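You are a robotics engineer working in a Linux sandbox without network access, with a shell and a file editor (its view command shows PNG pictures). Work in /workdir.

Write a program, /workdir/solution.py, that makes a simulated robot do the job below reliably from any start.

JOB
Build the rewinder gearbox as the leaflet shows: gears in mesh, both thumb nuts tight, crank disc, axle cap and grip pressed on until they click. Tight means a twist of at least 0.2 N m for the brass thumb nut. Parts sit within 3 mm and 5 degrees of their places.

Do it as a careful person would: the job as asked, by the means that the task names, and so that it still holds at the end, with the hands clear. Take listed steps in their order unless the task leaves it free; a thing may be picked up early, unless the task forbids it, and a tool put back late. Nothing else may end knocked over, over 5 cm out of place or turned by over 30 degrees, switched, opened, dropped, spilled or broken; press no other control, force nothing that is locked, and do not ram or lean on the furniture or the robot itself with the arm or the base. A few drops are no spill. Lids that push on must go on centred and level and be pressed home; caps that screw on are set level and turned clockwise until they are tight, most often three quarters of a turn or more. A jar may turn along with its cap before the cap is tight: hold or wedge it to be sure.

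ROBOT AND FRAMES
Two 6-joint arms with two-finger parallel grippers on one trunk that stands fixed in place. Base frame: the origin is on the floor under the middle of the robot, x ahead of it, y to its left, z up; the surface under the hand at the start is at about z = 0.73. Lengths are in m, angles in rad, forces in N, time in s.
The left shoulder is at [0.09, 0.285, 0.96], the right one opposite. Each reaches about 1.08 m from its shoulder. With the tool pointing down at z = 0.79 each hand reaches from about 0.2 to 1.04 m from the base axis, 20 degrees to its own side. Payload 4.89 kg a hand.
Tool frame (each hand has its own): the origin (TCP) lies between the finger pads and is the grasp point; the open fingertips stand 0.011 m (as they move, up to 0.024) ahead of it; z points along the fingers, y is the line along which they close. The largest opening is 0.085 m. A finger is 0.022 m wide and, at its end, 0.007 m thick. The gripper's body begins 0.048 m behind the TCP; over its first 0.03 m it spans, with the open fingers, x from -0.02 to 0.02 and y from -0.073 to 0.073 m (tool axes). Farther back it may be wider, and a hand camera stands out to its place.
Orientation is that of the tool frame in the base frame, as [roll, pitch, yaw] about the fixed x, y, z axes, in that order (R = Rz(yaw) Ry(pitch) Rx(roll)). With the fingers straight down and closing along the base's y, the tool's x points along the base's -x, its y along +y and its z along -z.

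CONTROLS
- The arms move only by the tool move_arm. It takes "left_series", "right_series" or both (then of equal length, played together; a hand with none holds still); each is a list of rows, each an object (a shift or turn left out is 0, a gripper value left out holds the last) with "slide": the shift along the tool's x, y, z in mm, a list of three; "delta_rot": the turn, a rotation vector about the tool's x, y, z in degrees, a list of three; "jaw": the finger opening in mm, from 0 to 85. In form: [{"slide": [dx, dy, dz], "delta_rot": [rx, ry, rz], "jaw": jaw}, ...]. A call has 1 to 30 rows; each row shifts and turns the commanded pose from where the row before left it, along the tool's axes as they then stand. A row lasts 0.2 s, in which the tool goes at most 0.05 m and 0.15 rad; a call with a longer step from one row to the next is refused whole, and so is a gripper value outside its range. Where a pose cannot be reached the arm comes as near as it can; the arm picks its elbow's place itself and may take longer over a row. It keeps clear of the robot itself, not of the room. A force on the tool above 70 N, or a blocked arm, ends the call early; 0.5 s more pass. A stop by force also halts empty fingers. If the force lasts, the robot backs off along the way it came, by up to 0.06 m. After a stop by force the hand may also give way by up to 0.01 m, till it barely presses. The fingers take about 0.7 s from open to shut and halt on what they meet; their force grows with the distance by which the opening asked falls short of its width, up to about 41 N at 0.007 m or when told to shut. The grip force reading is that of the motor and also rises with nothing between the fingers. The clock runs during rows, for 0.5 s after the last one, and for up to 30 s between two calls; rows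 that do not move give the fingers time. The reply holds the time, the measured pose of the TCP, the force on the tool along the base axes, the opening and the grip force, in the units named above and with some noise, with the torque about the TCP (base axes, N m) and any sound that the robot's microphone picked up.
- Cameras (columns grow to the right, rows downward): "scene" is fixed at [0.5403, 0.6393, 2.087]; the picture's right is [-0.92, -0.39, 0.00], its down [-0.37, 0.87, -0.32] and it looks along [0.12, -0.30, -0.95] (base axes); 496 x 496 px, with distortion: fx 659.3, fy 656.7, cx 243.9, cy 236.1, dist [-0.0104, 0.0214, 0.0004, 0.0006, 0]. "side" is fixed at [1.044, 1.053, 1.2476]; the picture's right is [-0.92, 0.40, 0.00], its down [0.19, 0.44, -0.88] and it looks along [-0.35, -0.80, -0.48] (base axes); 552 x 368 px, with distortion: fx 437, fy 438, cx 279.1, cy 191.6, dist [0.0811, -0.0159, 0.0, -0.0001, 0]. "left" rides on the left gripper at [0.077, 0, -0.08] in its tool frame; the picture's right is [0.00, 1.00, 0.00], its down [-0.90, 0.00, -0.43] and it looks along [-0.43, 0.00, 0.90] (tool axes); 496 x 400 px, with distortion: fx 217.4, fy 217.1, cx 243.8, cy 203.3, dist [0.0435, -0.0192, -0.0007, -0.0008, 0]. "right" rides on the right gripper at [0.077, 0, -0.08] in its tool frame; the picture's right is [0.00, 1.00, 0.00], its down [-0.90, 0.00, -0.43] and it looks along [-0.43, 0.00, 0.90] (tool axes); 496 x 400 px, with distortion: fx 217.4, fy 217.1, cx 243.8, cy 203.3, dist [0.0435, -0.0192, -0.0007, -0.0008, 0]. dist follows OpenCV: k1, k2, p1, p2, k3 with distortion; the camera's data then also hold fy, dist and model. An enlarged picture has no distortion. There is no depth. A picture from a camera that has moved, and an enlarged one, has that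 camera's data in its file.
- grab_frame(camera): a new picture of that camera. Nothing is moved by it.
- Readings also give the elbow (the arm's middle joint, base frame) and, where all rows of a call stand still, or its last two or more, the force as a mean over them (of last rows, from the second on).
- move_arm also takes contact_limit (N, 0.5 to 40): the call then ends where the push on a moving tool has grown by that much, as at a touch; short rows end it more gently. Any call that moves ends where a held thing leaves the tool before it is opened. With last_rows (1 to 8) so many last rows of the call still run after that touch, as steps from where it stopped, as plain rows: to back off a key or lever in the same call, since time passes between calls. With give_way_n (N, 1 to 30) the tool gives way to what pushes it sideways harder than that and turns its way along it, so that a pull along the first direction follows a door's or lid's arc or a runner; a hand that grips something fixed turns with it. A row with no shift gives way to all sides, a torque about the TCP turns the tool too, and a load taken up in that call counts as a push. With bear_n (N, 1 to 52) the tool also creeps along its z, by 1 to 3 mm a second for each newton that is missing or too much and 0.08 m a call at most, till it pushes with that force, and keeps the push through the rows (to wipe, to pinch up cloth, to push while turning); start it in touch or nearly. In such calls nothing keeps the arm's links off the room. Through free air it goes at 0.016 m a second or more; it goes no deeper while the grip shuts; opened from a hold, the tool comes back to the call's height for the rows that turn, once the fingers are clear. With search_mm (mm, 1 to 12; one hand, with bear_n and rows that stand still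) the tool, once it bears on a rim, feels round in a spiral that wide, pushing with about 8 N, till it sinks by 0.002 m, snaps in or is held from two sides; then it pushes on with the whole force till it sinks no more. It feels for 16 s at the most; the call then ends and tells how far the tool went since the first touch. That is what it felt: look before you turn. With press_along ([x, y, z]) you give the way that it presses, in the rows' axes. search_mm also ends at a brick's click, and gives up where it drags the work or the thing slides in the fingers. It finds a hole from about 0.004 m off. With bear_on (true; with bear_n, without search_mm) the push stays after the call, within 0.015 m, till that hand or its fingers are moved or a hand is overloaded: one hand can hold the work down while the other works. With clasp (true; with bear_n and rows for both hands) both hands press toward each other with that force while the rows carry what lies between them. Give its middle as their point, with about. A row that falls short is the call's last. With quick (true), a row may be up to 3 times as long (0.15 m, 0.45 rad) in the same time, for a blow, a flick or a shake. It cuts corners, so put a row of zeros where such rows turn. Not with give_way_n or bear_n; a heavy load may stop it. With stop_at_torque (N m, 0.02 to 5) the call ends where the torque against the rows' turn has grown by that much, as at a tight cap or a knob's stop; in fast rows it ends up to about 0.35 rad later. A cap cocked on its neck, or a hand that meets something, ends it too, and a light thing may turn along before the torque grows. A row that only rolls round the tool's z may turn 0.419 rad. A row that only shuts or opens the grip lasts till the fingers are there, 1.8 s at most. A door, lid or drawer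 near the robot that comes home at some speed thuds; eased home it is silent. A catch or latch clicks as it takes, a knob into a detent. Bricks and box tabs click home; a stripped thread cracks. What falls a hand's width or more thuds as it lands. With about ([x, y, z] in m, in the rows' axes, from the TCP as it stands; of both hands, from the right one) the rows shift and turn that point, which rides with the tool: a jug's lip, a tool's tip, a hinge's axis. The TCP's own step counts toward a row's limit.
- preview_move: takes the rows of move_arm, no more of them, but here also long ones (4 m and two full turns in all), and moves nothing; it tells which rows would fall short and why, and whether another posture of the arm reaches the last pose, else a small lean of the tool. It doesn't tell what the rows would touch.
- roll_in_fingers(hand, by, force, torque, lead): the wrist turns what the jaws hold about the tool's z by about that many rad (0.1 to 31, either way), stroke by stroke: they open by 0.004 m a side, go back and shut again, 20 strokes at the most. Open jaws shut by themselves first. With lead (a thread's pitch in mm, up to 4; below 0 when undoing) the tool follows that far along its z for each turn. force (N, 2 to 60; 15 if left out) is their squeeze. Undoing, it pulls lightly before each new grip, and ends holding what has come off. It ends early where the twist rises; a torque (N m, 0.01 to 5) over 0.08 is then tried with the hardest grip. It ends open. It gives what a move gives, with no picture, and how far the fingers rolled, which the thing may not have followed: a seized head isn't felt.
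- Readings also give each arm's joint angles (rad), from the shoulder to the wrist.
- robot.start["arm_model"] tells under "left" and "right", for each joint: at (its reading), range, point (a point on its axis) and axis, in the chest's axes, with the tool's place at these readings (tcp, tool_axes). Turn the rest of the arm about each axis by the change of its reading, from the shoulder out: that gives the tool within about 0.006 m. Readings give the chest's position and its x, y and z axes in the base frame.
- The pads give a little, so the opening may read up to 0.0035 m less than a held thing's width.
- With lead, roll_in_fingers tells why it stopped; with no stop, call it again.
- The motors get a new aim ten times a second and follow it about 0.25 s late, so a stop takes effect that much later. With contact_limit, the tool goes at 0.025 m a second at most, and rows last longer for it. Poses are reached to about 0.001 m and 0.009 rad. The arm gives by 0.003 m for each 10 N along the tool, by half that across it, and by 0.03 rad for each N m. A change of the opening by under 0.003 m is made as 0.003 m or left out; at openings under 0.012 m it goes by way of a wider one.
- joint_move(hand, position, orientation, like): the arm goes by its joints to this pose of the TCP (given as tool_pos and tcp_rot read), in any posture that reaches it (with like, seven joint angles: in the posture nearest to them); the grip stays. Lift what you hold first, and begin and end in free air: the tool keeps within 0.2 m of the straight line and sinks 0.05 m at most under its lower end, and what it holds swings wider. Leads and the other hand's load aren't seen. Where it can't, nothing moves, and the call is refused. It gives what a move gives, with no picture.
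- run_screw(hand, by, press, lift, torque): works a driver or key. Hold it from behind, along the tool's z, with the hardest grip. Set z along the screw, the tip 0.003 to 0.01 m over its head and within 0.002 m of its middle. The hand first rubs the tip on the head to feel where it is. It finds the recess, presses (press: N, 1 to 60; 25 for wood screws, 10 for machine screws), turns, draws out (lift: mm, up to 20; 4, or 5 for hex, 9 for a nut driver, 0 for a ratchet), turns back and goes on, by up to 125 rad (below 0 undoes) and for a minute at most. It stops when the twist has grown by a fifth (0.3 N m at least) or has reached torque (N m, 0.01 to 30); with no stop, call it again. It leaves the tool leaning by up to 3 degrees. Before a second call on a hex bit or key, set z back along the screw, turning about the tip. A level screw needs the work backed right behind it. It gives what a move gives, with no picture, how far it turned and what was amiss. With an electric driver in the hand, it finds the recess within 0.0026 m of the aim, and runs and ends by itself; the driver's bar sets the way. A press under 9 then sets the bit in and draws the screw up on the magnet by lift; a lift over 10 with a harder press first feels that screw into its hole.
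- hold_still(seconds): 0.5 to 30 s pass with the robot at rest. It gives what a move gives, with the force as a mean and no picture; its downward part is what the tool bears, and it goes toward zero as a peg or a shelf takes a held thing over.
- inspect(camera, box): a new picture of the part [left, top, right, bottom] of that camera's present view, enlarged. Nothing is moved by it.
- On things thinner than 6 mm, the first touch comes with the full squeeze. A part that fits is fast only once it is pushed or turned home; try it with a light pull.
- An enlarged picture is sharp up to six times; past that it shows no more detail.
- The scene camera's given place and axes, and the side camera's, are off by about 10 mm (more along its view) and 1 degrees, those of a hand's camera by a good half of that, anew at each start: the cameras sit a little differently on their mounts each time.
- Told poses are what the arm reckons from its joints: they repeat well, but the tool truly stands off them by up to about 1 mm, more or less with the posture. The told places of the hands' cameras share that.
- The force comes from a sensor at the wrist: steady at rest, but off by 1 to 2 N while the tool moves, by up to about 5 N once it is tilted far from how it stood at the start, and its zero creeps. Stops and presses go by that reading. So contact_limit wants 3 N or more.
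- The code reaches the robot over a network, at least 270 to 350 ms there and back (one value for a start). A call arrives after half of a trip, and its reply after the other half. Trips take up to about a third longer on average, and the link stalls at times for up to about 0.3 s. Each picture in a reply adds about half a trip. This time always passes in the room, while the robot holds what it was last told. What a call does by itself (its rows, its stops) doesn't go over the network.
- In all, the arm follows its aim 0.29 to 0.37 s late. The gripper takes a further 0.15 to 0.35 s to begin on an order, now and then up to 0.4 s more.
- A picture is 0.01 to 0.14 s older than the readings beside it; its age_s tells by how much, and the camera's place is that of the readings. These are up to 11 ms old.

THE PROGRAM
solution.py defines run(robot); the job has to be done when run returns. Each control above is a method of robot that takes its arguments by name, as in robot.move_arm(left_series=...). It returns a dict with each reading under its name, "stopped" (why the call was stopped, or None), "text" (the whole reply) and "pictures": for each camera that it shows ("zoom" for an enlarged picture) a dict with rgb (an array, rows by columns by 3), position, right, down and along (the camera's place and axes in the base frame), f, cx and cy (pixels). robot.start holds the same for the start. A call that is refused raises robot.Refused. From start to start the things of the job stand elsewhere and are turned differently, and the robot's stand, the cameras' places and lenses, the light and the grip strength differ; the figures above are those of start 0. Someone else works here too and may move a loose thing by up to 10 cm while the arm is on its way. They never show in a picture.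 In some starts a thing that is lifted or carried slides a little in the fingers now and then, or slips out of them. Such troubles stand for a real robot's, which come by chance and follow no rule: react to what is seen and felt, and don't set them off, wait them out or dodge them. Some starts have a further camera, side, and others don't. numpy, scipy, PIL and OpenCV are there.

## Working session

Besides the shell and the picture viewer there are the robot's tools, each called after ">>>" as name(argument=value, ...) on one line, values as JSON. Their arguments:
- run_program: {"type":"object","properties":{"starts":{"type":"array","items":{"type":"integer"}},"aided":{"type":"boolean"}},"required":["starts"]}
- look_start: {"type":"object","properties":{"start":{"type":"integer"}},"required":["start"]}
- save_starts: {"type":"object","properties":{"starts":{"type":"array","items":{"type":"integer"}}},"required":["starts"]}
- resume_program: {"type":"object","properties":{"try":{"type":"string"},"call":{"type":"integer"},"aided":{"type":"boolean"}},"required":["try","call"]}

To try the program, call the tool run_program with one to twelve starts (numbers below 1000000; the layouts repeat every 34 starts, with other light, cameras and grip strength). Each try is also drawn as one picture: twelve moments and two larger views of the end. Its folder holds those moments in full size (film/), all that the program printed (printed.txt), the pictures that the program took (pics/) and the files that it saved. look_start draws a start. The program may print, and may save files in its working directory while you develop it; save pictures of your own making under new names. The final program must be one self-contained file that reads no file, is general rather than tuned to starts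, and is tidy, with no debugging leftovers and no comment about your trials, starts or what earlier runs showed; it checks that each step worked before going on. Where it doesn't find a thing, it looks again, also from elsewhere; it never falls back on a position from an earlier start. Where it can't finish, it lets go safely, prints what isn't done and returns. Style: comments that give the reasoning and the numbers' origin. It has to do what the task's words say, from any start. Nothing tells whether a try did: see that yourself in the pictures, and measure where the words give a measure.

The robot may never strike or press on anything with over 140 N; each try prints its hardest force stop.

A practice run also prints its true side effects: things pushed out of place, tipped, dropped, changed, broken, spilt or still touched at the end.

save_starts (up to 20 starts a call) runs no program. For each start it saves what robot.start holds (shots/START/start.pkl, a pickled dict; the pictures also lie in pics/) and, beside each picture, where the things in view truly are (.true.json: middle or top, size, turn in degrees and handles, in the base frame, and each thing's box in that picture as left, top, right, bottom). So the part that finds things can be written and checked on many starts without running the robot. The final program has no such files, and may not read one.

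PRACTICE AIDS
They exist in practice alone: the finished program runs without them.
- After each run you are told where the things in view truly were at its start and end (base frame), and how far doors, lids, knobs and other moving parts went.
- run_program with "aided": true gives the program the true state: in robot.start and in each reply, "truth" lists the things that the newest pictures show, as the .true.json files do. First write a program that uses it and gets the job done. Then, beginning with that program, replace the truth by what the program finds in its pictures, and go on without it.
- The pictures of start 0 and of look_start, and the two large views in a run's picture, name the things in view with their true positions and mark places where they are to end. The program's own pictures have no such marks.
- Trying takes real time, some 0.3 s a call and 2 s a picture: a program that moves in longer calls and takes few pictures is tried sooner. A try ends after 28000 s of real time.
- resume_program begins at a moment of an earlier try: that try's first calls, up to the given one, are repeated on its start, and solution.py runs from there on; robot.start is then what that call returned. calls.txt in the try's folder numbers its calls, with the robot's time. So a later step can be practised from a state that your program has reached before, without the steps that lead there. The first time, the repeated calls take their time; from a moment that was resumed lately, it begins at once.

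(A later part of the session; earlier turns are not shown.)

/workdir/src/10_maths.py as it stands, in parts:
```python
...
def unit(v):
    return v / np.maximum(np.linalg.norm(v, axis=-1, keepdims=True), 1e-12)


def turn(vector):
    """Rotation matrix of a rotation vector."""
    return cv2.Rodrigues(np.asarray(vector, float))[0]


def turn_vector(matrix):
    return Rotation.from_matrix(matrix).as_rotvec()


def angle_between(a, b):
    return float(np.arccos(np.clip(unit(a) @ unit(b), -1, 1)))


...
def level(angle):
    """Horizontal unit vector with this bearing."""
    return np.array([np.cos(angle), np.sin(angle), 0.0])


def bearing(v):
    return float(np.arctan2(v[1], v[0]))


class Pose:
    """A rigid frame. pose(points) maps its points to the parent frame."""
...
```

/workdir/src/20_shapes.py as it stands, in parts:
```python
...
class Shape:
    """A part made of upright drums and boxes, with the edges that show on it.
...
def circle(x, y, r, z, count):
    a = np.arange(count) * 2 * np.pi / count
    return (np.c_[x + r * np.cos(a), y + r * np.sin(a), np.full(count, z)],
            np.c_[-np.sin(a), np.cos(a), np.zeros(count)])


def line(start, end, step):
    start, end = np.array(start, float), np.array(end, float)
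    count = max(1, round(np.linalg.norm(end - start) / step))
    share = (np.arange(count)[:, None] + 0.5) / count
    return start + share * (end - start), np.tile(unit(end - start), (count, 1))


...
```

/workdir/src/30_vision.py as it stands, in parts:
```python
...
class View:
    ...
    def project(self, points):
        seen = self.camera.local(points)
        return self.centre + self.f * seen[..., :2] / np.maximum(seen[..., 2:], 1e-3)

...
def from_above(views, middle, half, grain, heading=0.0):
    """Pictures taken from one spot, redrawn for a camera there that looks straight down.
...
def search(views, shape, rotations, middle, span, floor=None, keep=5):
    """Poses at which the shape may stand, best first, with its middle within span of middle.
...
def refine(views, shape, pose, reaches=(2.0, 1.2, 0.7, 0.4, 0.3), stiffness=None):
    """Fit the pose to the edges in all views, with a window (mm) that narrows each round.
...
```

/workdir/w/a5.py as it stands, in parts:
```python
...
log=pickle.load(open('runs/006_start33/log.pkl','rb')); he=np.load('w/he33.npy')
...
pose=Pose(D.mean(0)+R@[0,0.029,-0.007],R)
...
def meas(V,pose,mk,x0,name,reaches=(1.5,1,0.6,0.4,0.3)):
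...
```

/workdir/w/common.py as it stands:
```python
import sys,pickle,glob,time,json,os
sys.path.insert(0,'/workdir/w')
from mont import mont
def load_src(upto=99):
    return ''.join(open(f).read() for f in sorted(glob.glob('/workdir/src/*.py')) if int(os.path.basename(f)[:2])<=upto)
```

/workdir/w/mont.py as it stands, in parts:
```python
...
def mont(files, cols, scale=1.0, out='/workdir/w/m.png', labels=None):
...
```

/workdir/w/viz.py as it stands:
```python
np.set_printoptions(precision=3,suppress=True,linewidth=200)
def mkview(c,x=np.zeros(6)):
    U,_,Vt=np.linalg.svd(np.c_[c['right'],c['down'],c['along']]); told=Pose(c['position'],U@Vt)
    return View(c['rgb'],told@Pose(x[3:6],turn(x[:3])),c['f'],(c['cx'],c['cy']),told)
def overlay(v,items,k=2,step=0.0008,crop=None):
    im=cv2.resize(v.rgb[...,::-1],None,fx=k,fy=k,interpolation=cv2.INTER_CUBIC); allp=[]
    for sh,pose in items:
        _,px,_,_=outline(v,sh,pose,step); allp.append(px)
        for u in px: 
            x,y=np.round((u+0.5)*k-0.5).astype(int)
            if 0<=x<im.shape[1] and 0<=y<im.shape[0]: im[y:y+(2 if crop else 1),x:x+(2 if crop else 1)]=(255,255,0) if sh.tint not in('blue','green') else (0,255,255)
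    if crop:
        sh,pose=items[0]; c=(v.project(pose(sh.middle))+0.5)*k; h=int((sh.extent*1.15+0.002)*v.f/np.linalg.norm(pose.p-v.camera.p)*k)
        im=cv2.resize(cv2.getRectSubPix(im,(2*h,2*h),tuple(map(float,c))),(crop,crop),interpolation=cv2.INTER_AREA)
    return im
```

View /workdir/w/m.png

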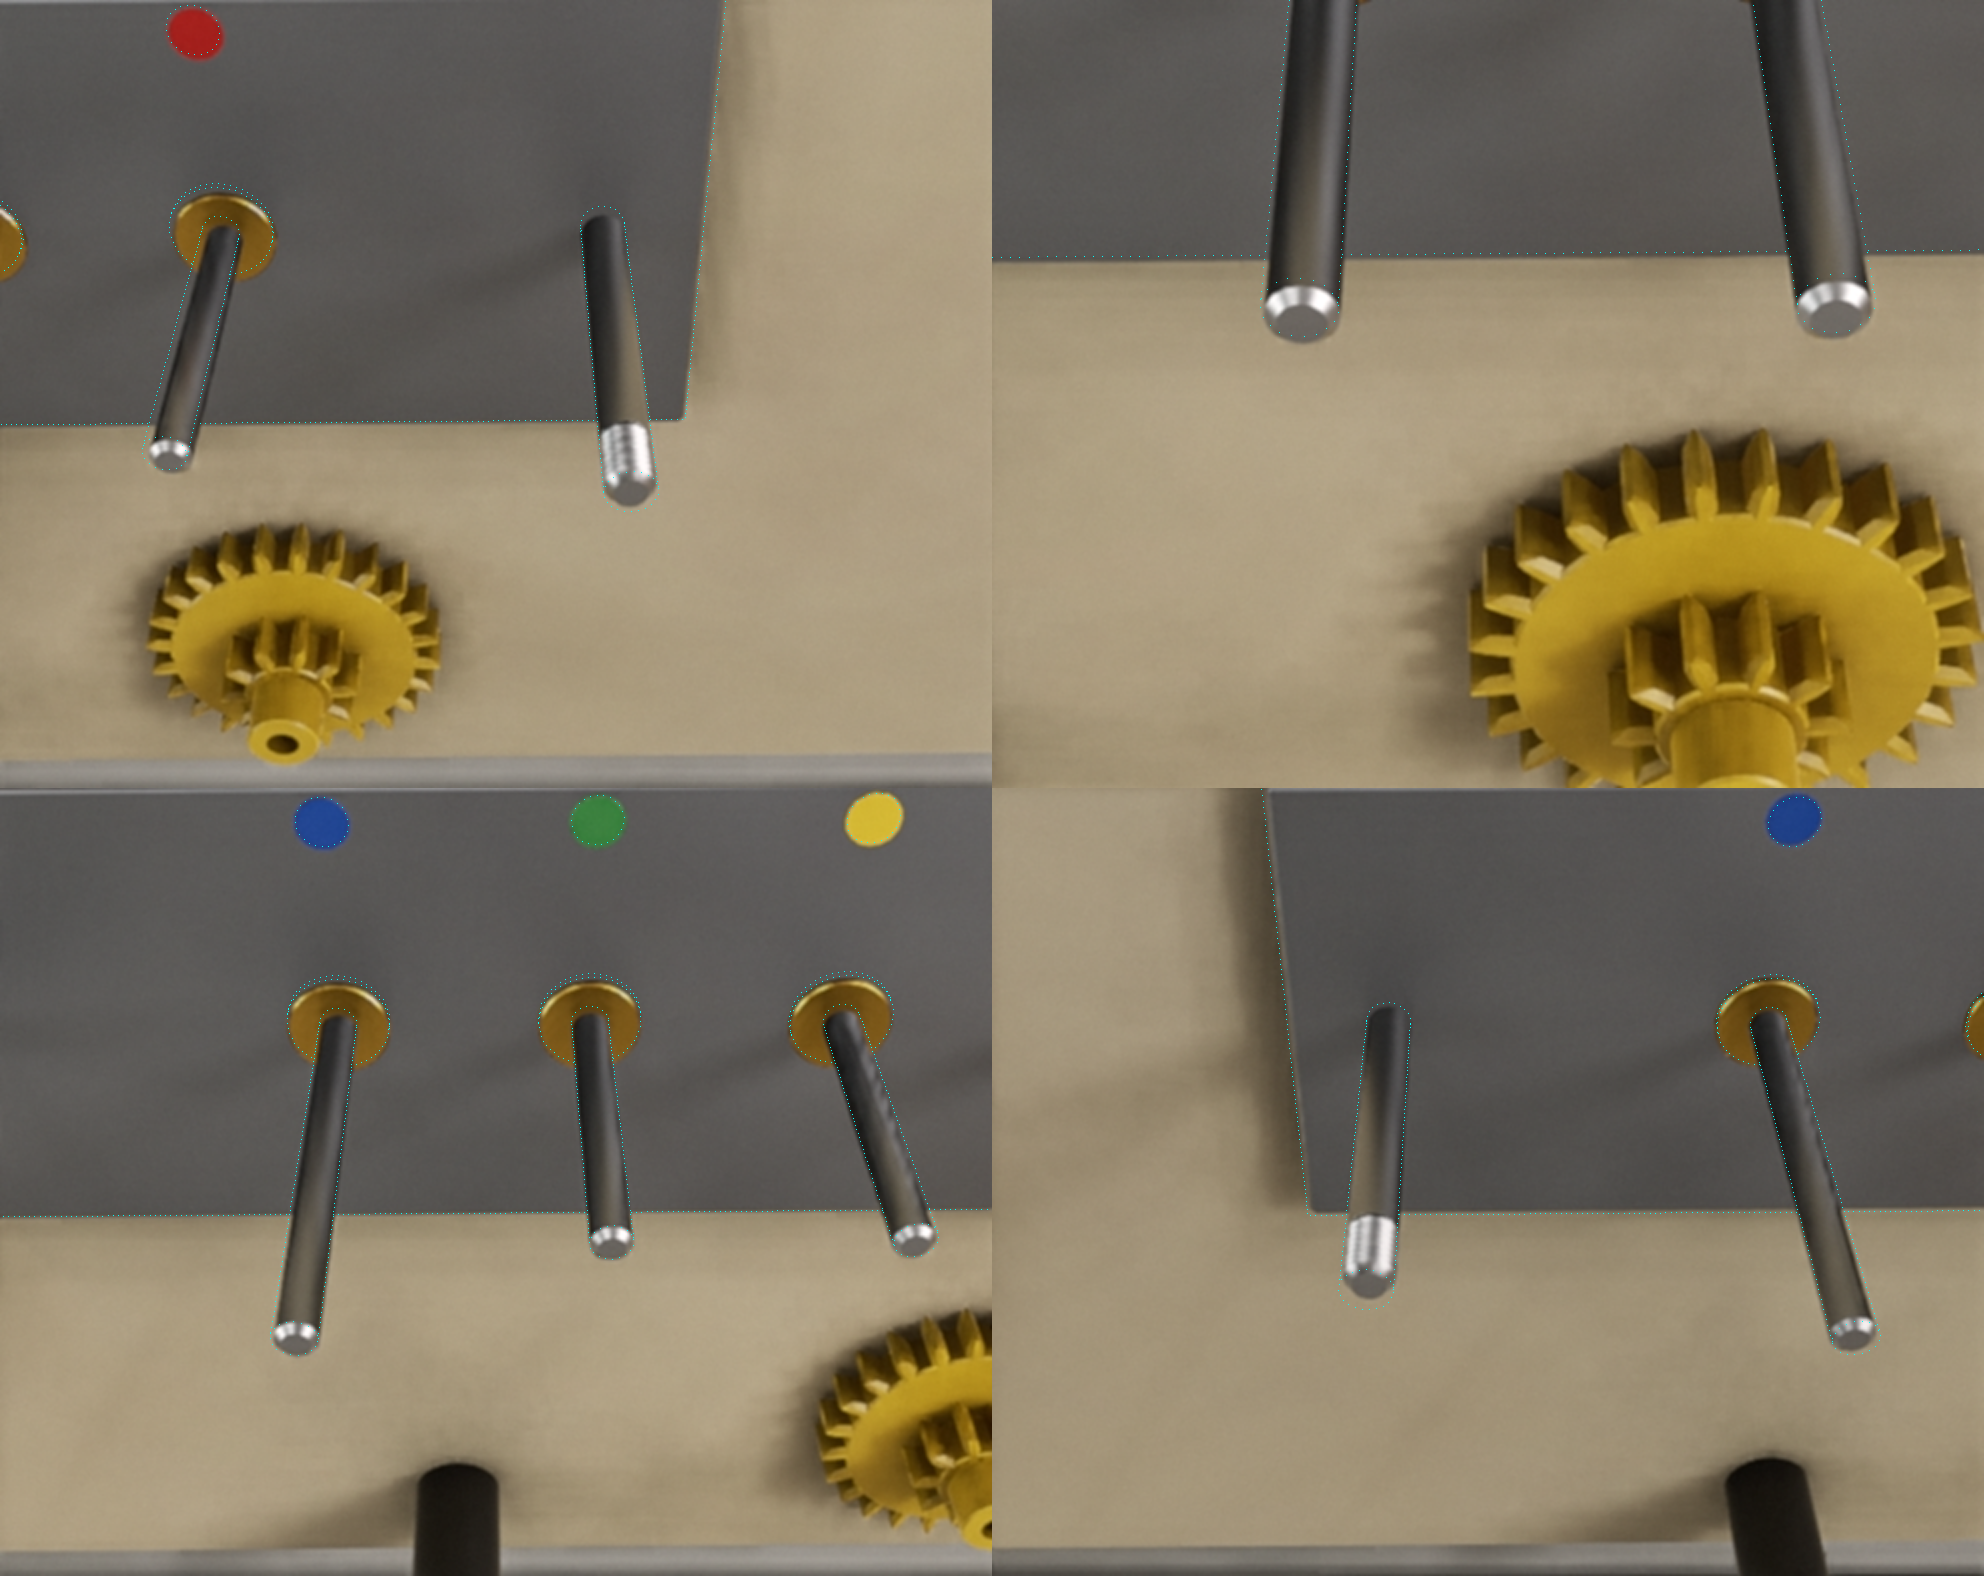

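```bash
cd /workdir; cat > w/a6.py <<'E'
from a5 import *
T=log[0]['truth']; T=json.load(open('shots/33/pics/000_scene.true.json'))['things']
def gear(t,h):
    def f(x):
        if t=='green': return Shape(t,drums=[(0,0,x[0],0.01,x[1]),(0,0,x[2],x[1],x[3])],rings=[(0,0,x[4],x[3])],teeth=(24,x[0],x[5],x[6],x[1]-x[7]),bulk=[(0,0,9.5,8,x[3]-1.5)])
        if t=='blue': return Shape(t,drums=[(0,0,x[0],0.01,x[1]),(0,0,x[2],x[1],x[3]),(0,0,x[8],x[3],x[9])],rings=[(0,0,x[4],x[9])],teeth=(24,x[0],x[5],x[6],x[1]-x[7]))
        return Shape(t,drums=[(0,0,x[0],0.01,x[1]),(0,0,x[2],x[1],x[3]),(0,0,x[8],x[3],x[9])],rings=[(0,0,x[4],x[9])],teeth=(24,x[0],x[5],x[6],x[1]-x[7]),bulk=[(0,0,9.5,8,x[3]-1.5)])
    return f,[21.3,8,7.2,17,2.7,25.5,1,1]+([6,h] if t!='green' else [])
def tube(t,r,h,b): return (lambda x:Shape(t,drums=[(0,0,x[0],x[4],x[1])],rings=[(0,0,x[2],x[3]),(0,0,x[2],x[4])])),[r,h,b,h,0]
def dome(t,h): return (lambda x:Shape(t,drums=[(0,0,x[0],0,x[1])],rings=[(0,0,x[2],0)],bulk=[(0,0,5,x[1],x[1]+1.5),(0,0,3,x[1],x[1]+3)])),[6.5,h,2.7]
G={1:gear('red',36),2:tube('white',7,9,2.75),3:gear('yellow',27),4:tube('white',7,18,2.75),5:gear('green',17),6:tube('white',7,27,2.75),7:gear('blue',27),8:tube('black',8,38,3.3),11:tube('brass',12.3,13,3.2),12:tube('brass',12.3,13,3.2),
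13:((lambda x:Shape('orange',drums=[(0,0,x[0],x[5],x[1])],rings=[(0,0,x[2],x[3])])),[24,9,5.7,9,0,0]),14:dome('red',10),15:dome('purple',24)}
def axes(step,lo,hi):
    out=[]
    for t in np.arange(lo,hi+1,step):
        n=max(1,int(round(360*np.sin(t*DEG)/step)))
        out+=[turn(level(2*np.pi*k/n)*t*DEG) for k in range(n)]
    return out
ims=[]
if __name__=='__main__':
  for i,(mk,x0) in G.items():
    V=[mkview(l['cam'],he) for l in log if l['tag']==i]; sh=mk(np.array(x0,float)); t0=time.time()
    C=search(V,sh,axes(15,0,90 if i!=15 else 105),np.array(T[i]['centre'])+[0.004,-0.003,0.002],0.012,floor=(0.726,0.746)); t1=time.time()
    F=[refine(V,sh,c@Pose(R=turn(UP*ph*DEG))) for c in C[:3] for ph in((0,5,10) if sh.teeth else (0,))]
    f=max(F,key=lambda f:f.score)
    print(i,T[i]['name'],'t %.1f %.1f'%(t1-t0,time.time()-t1),'err',(f.pose(sh.middle)-T[i]['centre'])*1000,'tilt %.1f/%d'%(angle_between(f.pose.axis,UP)/DEG,T[i]['tilt']),'share %.2f col %.2f'%(f.share,f.colour),np.round([g.score for g in F]))
    x=x0; pose=f.pose
    for it in range(2):
        x=meas(V,pose,mk,x,'    ',(1.0,0.6,0.4)); pose=refine(V,mk(x),pose,(0.7,0.4,0.3)).pose
    print('    foot',pose.p,'tilt %.1f'%(angle_between(pose.axis,UP)/DEG))
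    ims+=[overlay(V[1],[(mk(x),pose)],3,crop=380)]
  mont(ims,5,1,'w/m.png')
E
python3 w/a6.py
```

```text
1 train gear t 1.3 0.4 err [-0.145 -0.368 -0.103] tilt 19.3/20 share 0.56 col 0.95 [  83.  199.  194.  -73. -104.  -97.  -92. -101.  -96.]
     [21.33  7.88  7.29 17.21  2.7  25.98  0.9   0.65  5.87 35.76] w 0.33 rms 0.114
     [21.37  7.82  7.29 17.36  2.61 26.13  0.88  0.52  5.85 35.65] w 0.36 rms 0.108
    foot [0.993 0.647 0.738] tilt 19.5
2 short gear spacer t 1.6 0.1 err [ 0.477 -0.125  0.366] tilt 1.4/0 share 0.74 col 0.54 [100. 100. 100.]
     [6.99 8.85 2.63 9.28 0.61] w 0.50 rms 0.102
     [6.98 8.88 2.63 9.31 0.68] w 0.52 rms 0.096
    foot [0.725 0.557 0.73 ] tilt 0.9
3 train gear t 1.4 0.4 err [-0.263  0.409 -0.009] tilt 0.5/0 share 0.53 col 0.95 [  84.  167.  177. -113.  -44.  -63. -141. -106.  -86.]
     [21.43  7.8   7.28 17.07  2.71 25.86  0.87  0.4   5.89 26.82] w 0.32 rms 0.120
     [21.46  7.77  7.33 17.27  2.64 25.9   0.79  0.32  5.88 26.76] w 0.33 rms 0.119
    foot [0.901 0.305 0.742] tilt 0.3
4 medium gear spacer t 1.9 0.1 err [ 0.336 -0.088 -0.447] tilt 0.2/0 share 0.71 col 0.45 [99. 78. 54.]
     [ 6.95 17.94  2.66 18.39  0.72] w 0.48 rms 0.094
     [ 6.94 17.92  2.65 18.36  0.8 ] w 0.52 rms 0.080
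    foot [0.851 0.533 0.742] tilt 0.1
5 train gear t 1.4 0.3 err [-0.278  0.094  0.126] tilt 0.6/0 share 0.52 col 0.85 [ 143.  146.   52. -148. -131. -162. -162. -157. -151.]
     [21.34  7.79  7.36 17.01  2.62 25.87  0.8   0.54] w 0.33 rms 0.113
     [21.35  7.72  7.38 17.02  2.62 25.92  0.86  0.42] w 0.33 rms 0.111
    foot [1.02  0.564 0.742] tilt 0.5
6 tall gear spacer t 1.6 0.1 err [-0.239  0.197 -0.713] tilt 89.3/90 share 0.76 col 0.63 [132. 131. 132.]
     [ 7.06 26.96  2.99 26.84  0.03] w 0.47 rms 0.088
     [ 7.06 26.93  2.94 26.84  0.04] w 0.50 rms 0.079
    foot [0.75  0.561 0.736] tilt 89.7
7 train gear t 1.4 0.4 err [-0.259  0.001 -0.032] tilt 1.2/0 share 0.49 col 0.95 [ 149.  132.   61.  -36.  -97. -110.  -51. -159. -125.]
     [21.35  7.88  7.29 16.89  2.76 25.79  0.72  0.73  5.64 26.81] w 0.31 rms 0.117
     [21.36  7.83  7.35 16.96  2.71 25.87  0.84  0.6   5.45 26.85] w 0.34 rms 0.113
    foot [0.817 0.64  0.73 ] tilt 0.5
8 gearbox pillar t 1.5 0.1 err [ 0.353  0.132 -0.723] tilt 0.5/0 share 0.69 col 0.85 [125.  47.  80.]
     [ 7.93 37.85  3.26 38.33  0.58] w 0.43 rms 0.102
     [ 7.87 37.86  3.27 38.32  0.55] w 0.48 rms 0.089
    foot [0.851 0.226 0.741] tilt 0.3
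11 brass thumb nut t 1.7 0.1 err [ 0.393 -0.201  0.51 ] tilt 2.0/0 share 0.61 col 0.89 [109.  99. 107.]
     [12.23 12.86  3.23 13.12  0.31] w 0.35 rms 0.122
     [12.19 12.85  3.22 13.19  0.69] w 0.40 rms 0.103
    foot [0.578 0.317 0.742] tilt 2.0
12 brass thumb nut t 1.7 0.1 err [-0.402  0.375 -0.196] tilt 24.8/24 share 0.63 col 0.88 [113. 111. 109.]
     [12.29 12.92  3.28 13.08 -0.09] w 0.36 rms 0.117
     [12.3  12.85  3.27 13.14 -0.21] w 0.38 rms 0.111
    foot [0.43  0.192 0.733] tilt 23.8
13 crank disc t 1.3 0.1 err [-0.352  0.239 -9.644] tilt 1.0/0 share 0.66 col 0.98 [224. 224. 224.]
     [23.94  8.9   5.64  9.43  0.    0.45] w 0.48 rms 0.101
     [23.89  8.89  5.64  9.42  0.    0.42] w 0.51 rms 0.095
    foot [0.592 0.209 0.742] tilt 0.6
14 axle cap t 1.6 0.0 err [ 0.391 -0.326 -0.978] tilt 1.0/0 share 0.84 col 0.86 [99. 49. 53.]
     [6.51 9.92 2.7 ] w 0.58 rms 0.067
     [6.51 9.85 2.7 ] w 0.59 rms 0.067
    foot [0.549 0.102 0.741] tilt 1.3
15 crank grip t 1.9 0.1 err [-0.315 -0.067  0.009] tilt 93.0/90 share 0.66 col 0.92 [39. 62. 75.]
     [ 6.41 24.    2.7 ] w 0.38 rms 0.103
     [ 6.36 24.01  2.7 ] w 0.42 rms 0.094
    foot [0.658 0.132 0.749] tilt 92.1
```

View /workdir/w/m.png

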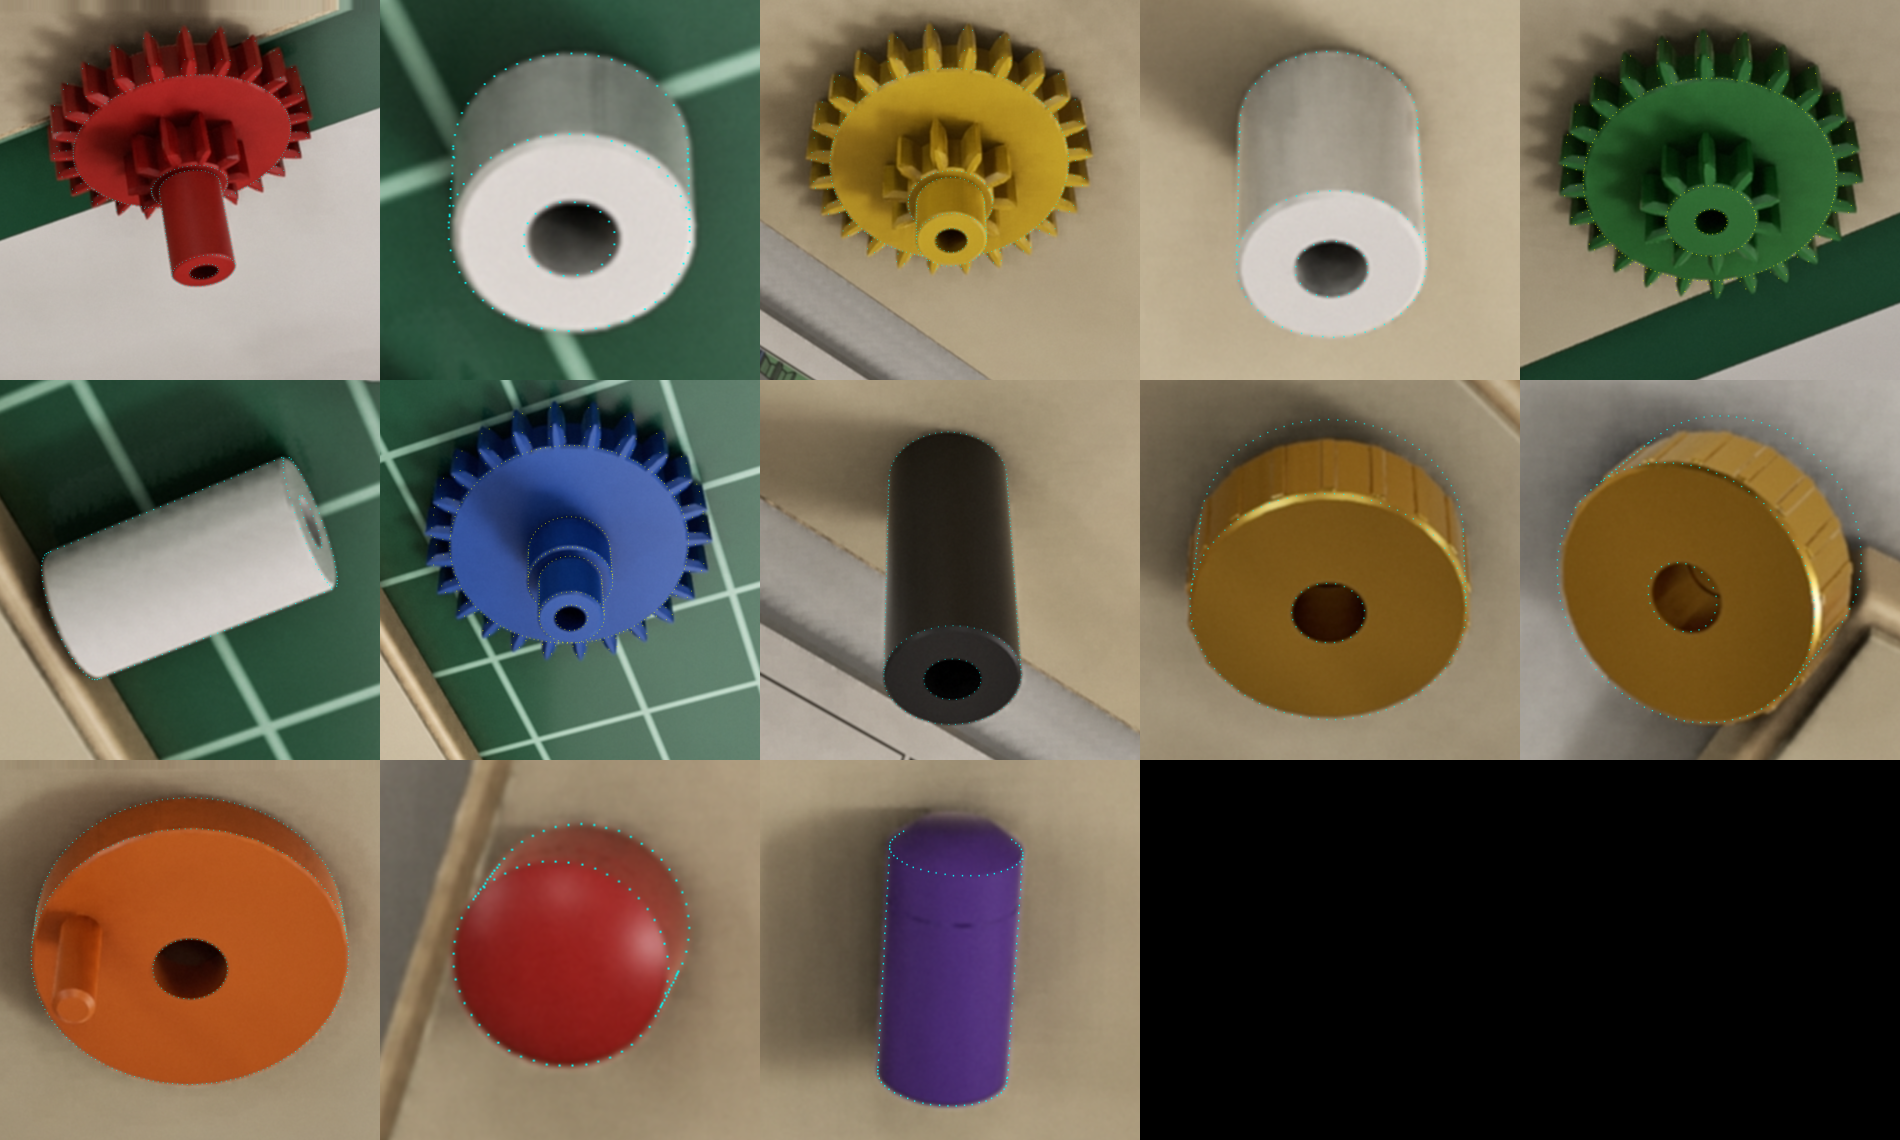

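```bash
cd /workdir; cat > w/a7.py <<'E'
from a6 import *
V=[mkview(l['cam'],he) for l in log if l['tag']==10]
def br(x): return Shape('grey',boxes=[(0,0,x[0],x[1],x[2],6)],rings=[(s*x[3],0,x[4],6) for s in(-1,1)]+[(u,0,x[5],6) for u in X[:3]]+[(X[3],0,x[6],6),(x[7],0,x[8],6)])
x=[116,14,0,103.75,3.3,2.8,7.7,68.7,3.5]
pose=Pose([0.709,0.401,0.751],turn(UP*-135*DEG))
for it in range(2):
    f=refine(V,br(x),pose); pose=f.pose; print(f.share,pose.p*1000,turn_vector(pose.R)/DEG)
    x=meas(V,pose,br,x,'bridge',(1.5,1,0.6))
fl=from_above([V[0]],pose.p,(0.13,0.04),0.00025,bearing(pose.R[:,0])); 
ims=[fl.rgb[...,::-1].copy()]
for xx in range(-120,121,10):
    u=fl.project(pose([xx*MM,0.03,0])).astype(int); cv2.line(ims[0],tuple(u),(u[0],u[1]+(12 if xx%50==0 else 5)),(0,0,255))
cv2.imwrite('w/m2.png',ims[0])
# disc pin
V=[mkview(l['cam'],he) for l in log if l['tag']==13]
def dk(x): return Shape('orange',drums=[(0,0,24,0.3,8.8),(x[0],x[1],x[2],9,x[3])],rings=[(0,0,5.65,9.1)])
x=[17,0,3,27]; F=[refine(V,dk(x),Pose([0.5925,0.2092,0.742],turn(UP*a*DEG))) for a in range(0,360,8)]; f=max(F,key=lambda f:f.score); print(bearing(f.pose.R[:,0])/DEG,f.share)
meas(V,f.pose,dk,x,'pin')
V=[mkview(l['cam'],he) for l in log if l['tag']==11]
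nk=lambda x:Shape('brass',drums=[(0,0,x[0],x[1],x[2])],rings=[(0,0,3.25,13)])
x=[12.3,3.5,12.7]; f=refine(V,nk(x),Pose([0.578,0.317,0.742])); meas(V,f.pose,nk,x,'nut'); print(f.pose.p,f.share,f.pose.axis)
# leaflet
d=pickle.load(open('shots/25/start.pkl','rb'))['pictures']
def ray(c,u):
    K=np.array([[c['f'],0,c['cx']],[0,c['fy'],c['cy']],[0,0,1]]); n=cv2.undistortPoints(np.array([[u]],float),K,np.array(c['dist']))[0,0]
    return c['position'],unit(c['along']+n[0]*c['right']+n[1]*c['down'])
Rb=turn(UP*-135*DEG)
for a,b in (((81,33),(35.6,119.4)),((341,30),(208.3,102.8)),((107,178),(102.2,277.8)),((326,174),(258.9,217.8)),((44,190),(37,305)),((419,336),(410,220))):
    A=np.zeros((3,3));B=np.zeros(3)
    for c,u in((d['scene'],a),(d['side'],b)):
        o,r=ray(c,u); M=np.eye(3)-np.outer(r,r); A+=M;B+=M@o
    print((np.linalg.solve(A,B)-[0.709,0.33,0])@Rb)
# gripper from the side
ims=[]
for n,yaw,w in(('024',0,85),('028',0,14),('032',90,85),('035',90,14)):
    c=json.load(open(f'runs/004_start25/pics/{n}_zoom.json')); c={k:np.array(v) for k,v in c.items()}; c['rgb']=cv2.imread(f'runs/004_start25/pics/{n}_zoom.png')[...,::-1]
    v=mkview(c); tool=Pose([0.62,0.12,0.95],turn(UP*yaw*DEG)@np.diag([-1.,1,-1]))
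    im=cv2.resize(c['rgb'][...,::-1],None,fx=2,fy=2,interpolation=cv2.INTER_CUBIC); im=(255*(im/255.)**0.6).astype(np.uint8)
    for a in range(-120,121,20):
        for z in range(-160,41,20):
            u=(v.project(tool(np.array([a,0,z] if yaw==0 else [0,a,z])*MM))*2+0.5).astype(int); cv2.circle(im,tuple(u),3 if a==0 and z==0 else 1,(0,0,255),-1)
    ims.append(im[110:620,260:800][::-1].copy())
mont(ims,2,1.2,'w/m.png')
E
python3 w/a7.py
```

```text
0.6709009882934645 [709.57  400.748 750.16 ] [  -0.955    1.615 -134.876]
bridge [115.79  14.05   2.92 103.72   3.1    2.41   7.6   68.88   3.19] w 0.42 rms 0.149
0.7785319872845267 [709.373 400.759 750.457] [  -0.617    1.059 -134.855]
bridge [115.63  14.12   5.   103.59   3.06   2.34   7.52  68.72   3.2 ] w 0.53 rms 0.123
-123.39160603832278 0.6598693632444238
pin [17.45  0.04  2.86 26.78] w 0.35 rms 0.086
nut [12.22  3.45 12.47] w 0.32 rms 0.099
[0.579 0.317 0.742] 0.6883188829177986 [-0.018 -0.027  0.999]
[-0.259  0.398  0.992]
[0.152 0.395 0.993]
[-0.263  0.247  0.74 ]
[0.157 0.25  0.734]
[-0.382  0.224  0.748]
[ 0.298 -0.065  0.757]
```

View /workdir/w/m.png

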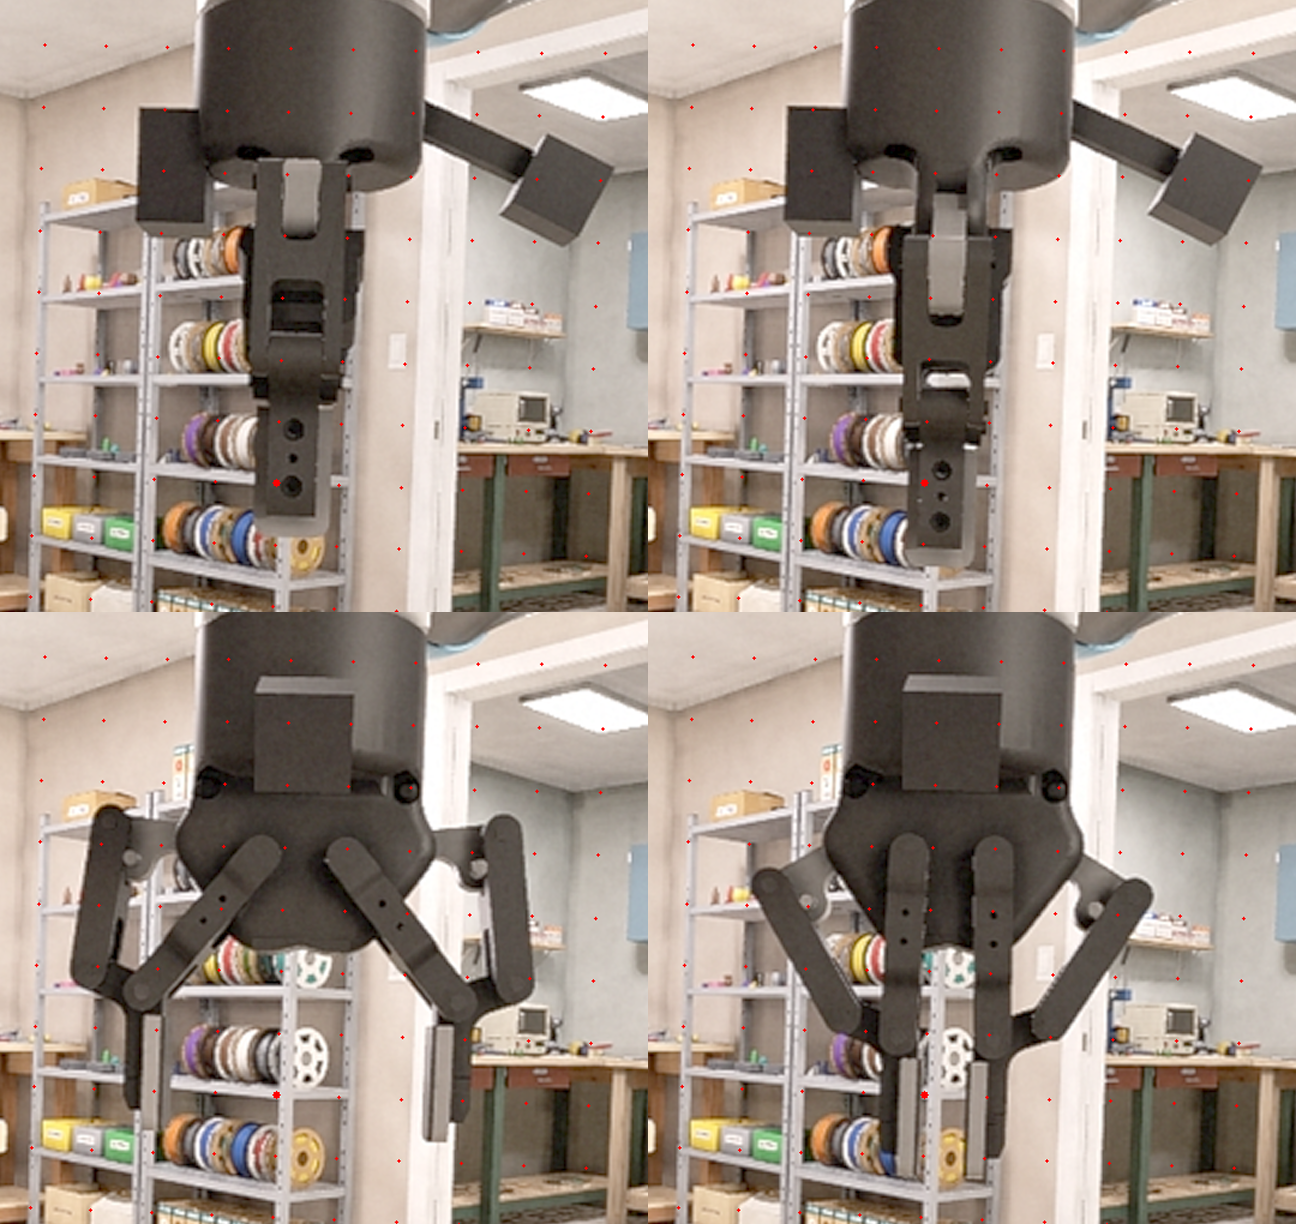

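View /workdir/w/m2.png

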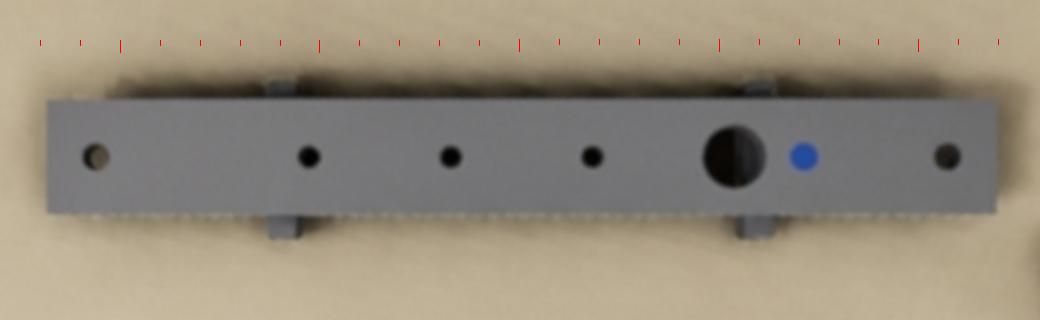

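```bash
cd /workdir; ls -la . src w x runs; wc -l src/* w/*.py x/*.py
```

```text
.:
total 44
drwxr-xr-x  9 agent agent 4096 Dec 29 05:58 .
drwxr-xr-x 22 root  root  4096 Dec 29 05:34 ..
drwxr-xr-x  2 agent agent 4096 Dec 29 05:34 pics
drwxr-xr-x  7 agent agent 4096 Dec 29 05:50 runs
drwxr-xr-x 36 agent agent 4096 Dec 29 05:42 shots
-rw-r--r--  1 agent agent 4822 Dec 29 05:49 solution.py
drwxr-xr-x  2 agent agent 4096 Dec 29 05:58 src
drwxr-xr-x  3 agent agent 4096 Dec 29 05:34 start0
drwxr-xr-x  2 agent agent 4096 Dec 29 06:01 w
drwxr-xr-x  2 agent agent 4096 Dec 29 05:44 x

runs:
total 28
drwxr-xr-x 7 agent agent 4096 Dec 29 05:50 .
drwxr-xr-x 9 agent agent 4096 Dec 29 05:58 ..
drwxr-xr-x 4 agent agent 4096 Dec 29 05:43 003_start25
drwxr-xr-x 4 agent agent 4096 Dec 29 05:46 004_start25
drwxr-xr-x 4 agent agent 4096 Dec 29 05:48 005_start25
drwxr-xr-x 4 agent agent 4096 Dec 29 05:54 006_start33
drwxr-xr-x 4 agent agent 4096 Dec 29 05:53 006_start6

src:
total 36
drwxr-xr-x 2 agent agent  4096 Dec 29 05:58 .
drwxr-xr-x 9 agent agent  4096 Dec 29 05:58 ..
-rw-r--r-- 1 agent agent  2046 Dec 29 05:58 10_maths.py
-rw-r--r-- 1 agent agent  6391 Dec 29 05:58 20_shapes.py
-rw-r--r-- 1 agent agent 13964 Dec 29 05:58 30_vision.py

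w:
total 18788
drwxr-xr-x 2 agent agent    4096 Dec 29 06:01 .
drwxr-xr-x 9 agent agent    4096 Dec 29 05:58 ..
-rw-r--r-- 1 agent agent    1043 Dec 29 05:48 a1.py
-rw-r--r-- 1 agent agent     883 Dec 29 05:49 a2.py
-rw-r--r-- 1 agent agent     547 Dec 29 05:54 a3.py
-rw-r--r-- 1 agent agent    2205 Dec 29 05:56 a4.py
-rw-r--r-- 1 agent agent    2300 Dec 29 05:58 a5.py
-rw-r--r-- 1 agent agent    2566 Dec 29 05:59 a6.py
-rw-r--r-- 1 agent agent    2852 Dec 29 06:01 a7.py
-rw-r--r-- 1 agent agent     234 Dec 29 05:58 common.py
-rw-r--r-- 1 agent agent     272 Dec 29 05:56 he33.npy
-rw-r--r-- 1 agent agent 2398585 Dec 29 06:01 m.png
-rw-r--r-- 1 agent agent  217890 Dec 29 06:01 m2.png
-rw-r--r-- 1 agent agent 3008279 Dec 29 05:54 m3.png
-rw-r--r-- 1 agent agent     869 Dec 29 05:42 mont.py
-rw-r--r-- 1 agent agent 4759879 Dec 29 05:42 scenes0.png
-rw-r--r-- 1 agent agent 4778376 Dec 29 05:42 scenes1.png
-rw-r--r-- 1 agent agent 4005843 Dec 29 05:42 scenes2.png
-rw-r--r-- 1 agent agent     502 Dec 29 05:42 tab.py
-rw-r--r-- 1 agent agent    1011 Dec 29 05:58 viz.py

x:
total 12
drwxr-xr-x 2 agent agent 4096 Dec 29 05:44 .
drwxr-xr-x 9 agent agent 4096 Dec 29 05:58 ..
-rw-r--r-- 1 agent agent 3201 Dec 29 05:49 lib0.py
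   82 src/10_maths.py
  125 src/20_shapes.py
  267 src/30_vision.py
   17 w/a1.py
   18 w/a2.py
    9 w/a3.py
   36 w/a4.py
   37 w/a5.py
   32 w/a6.py
   43 w/a7.py
    5 w/common.py
   14 w/mont.py
   10 w/tab.py
   15 w/viz.py
   59 x/lib0.py
  769 total
```

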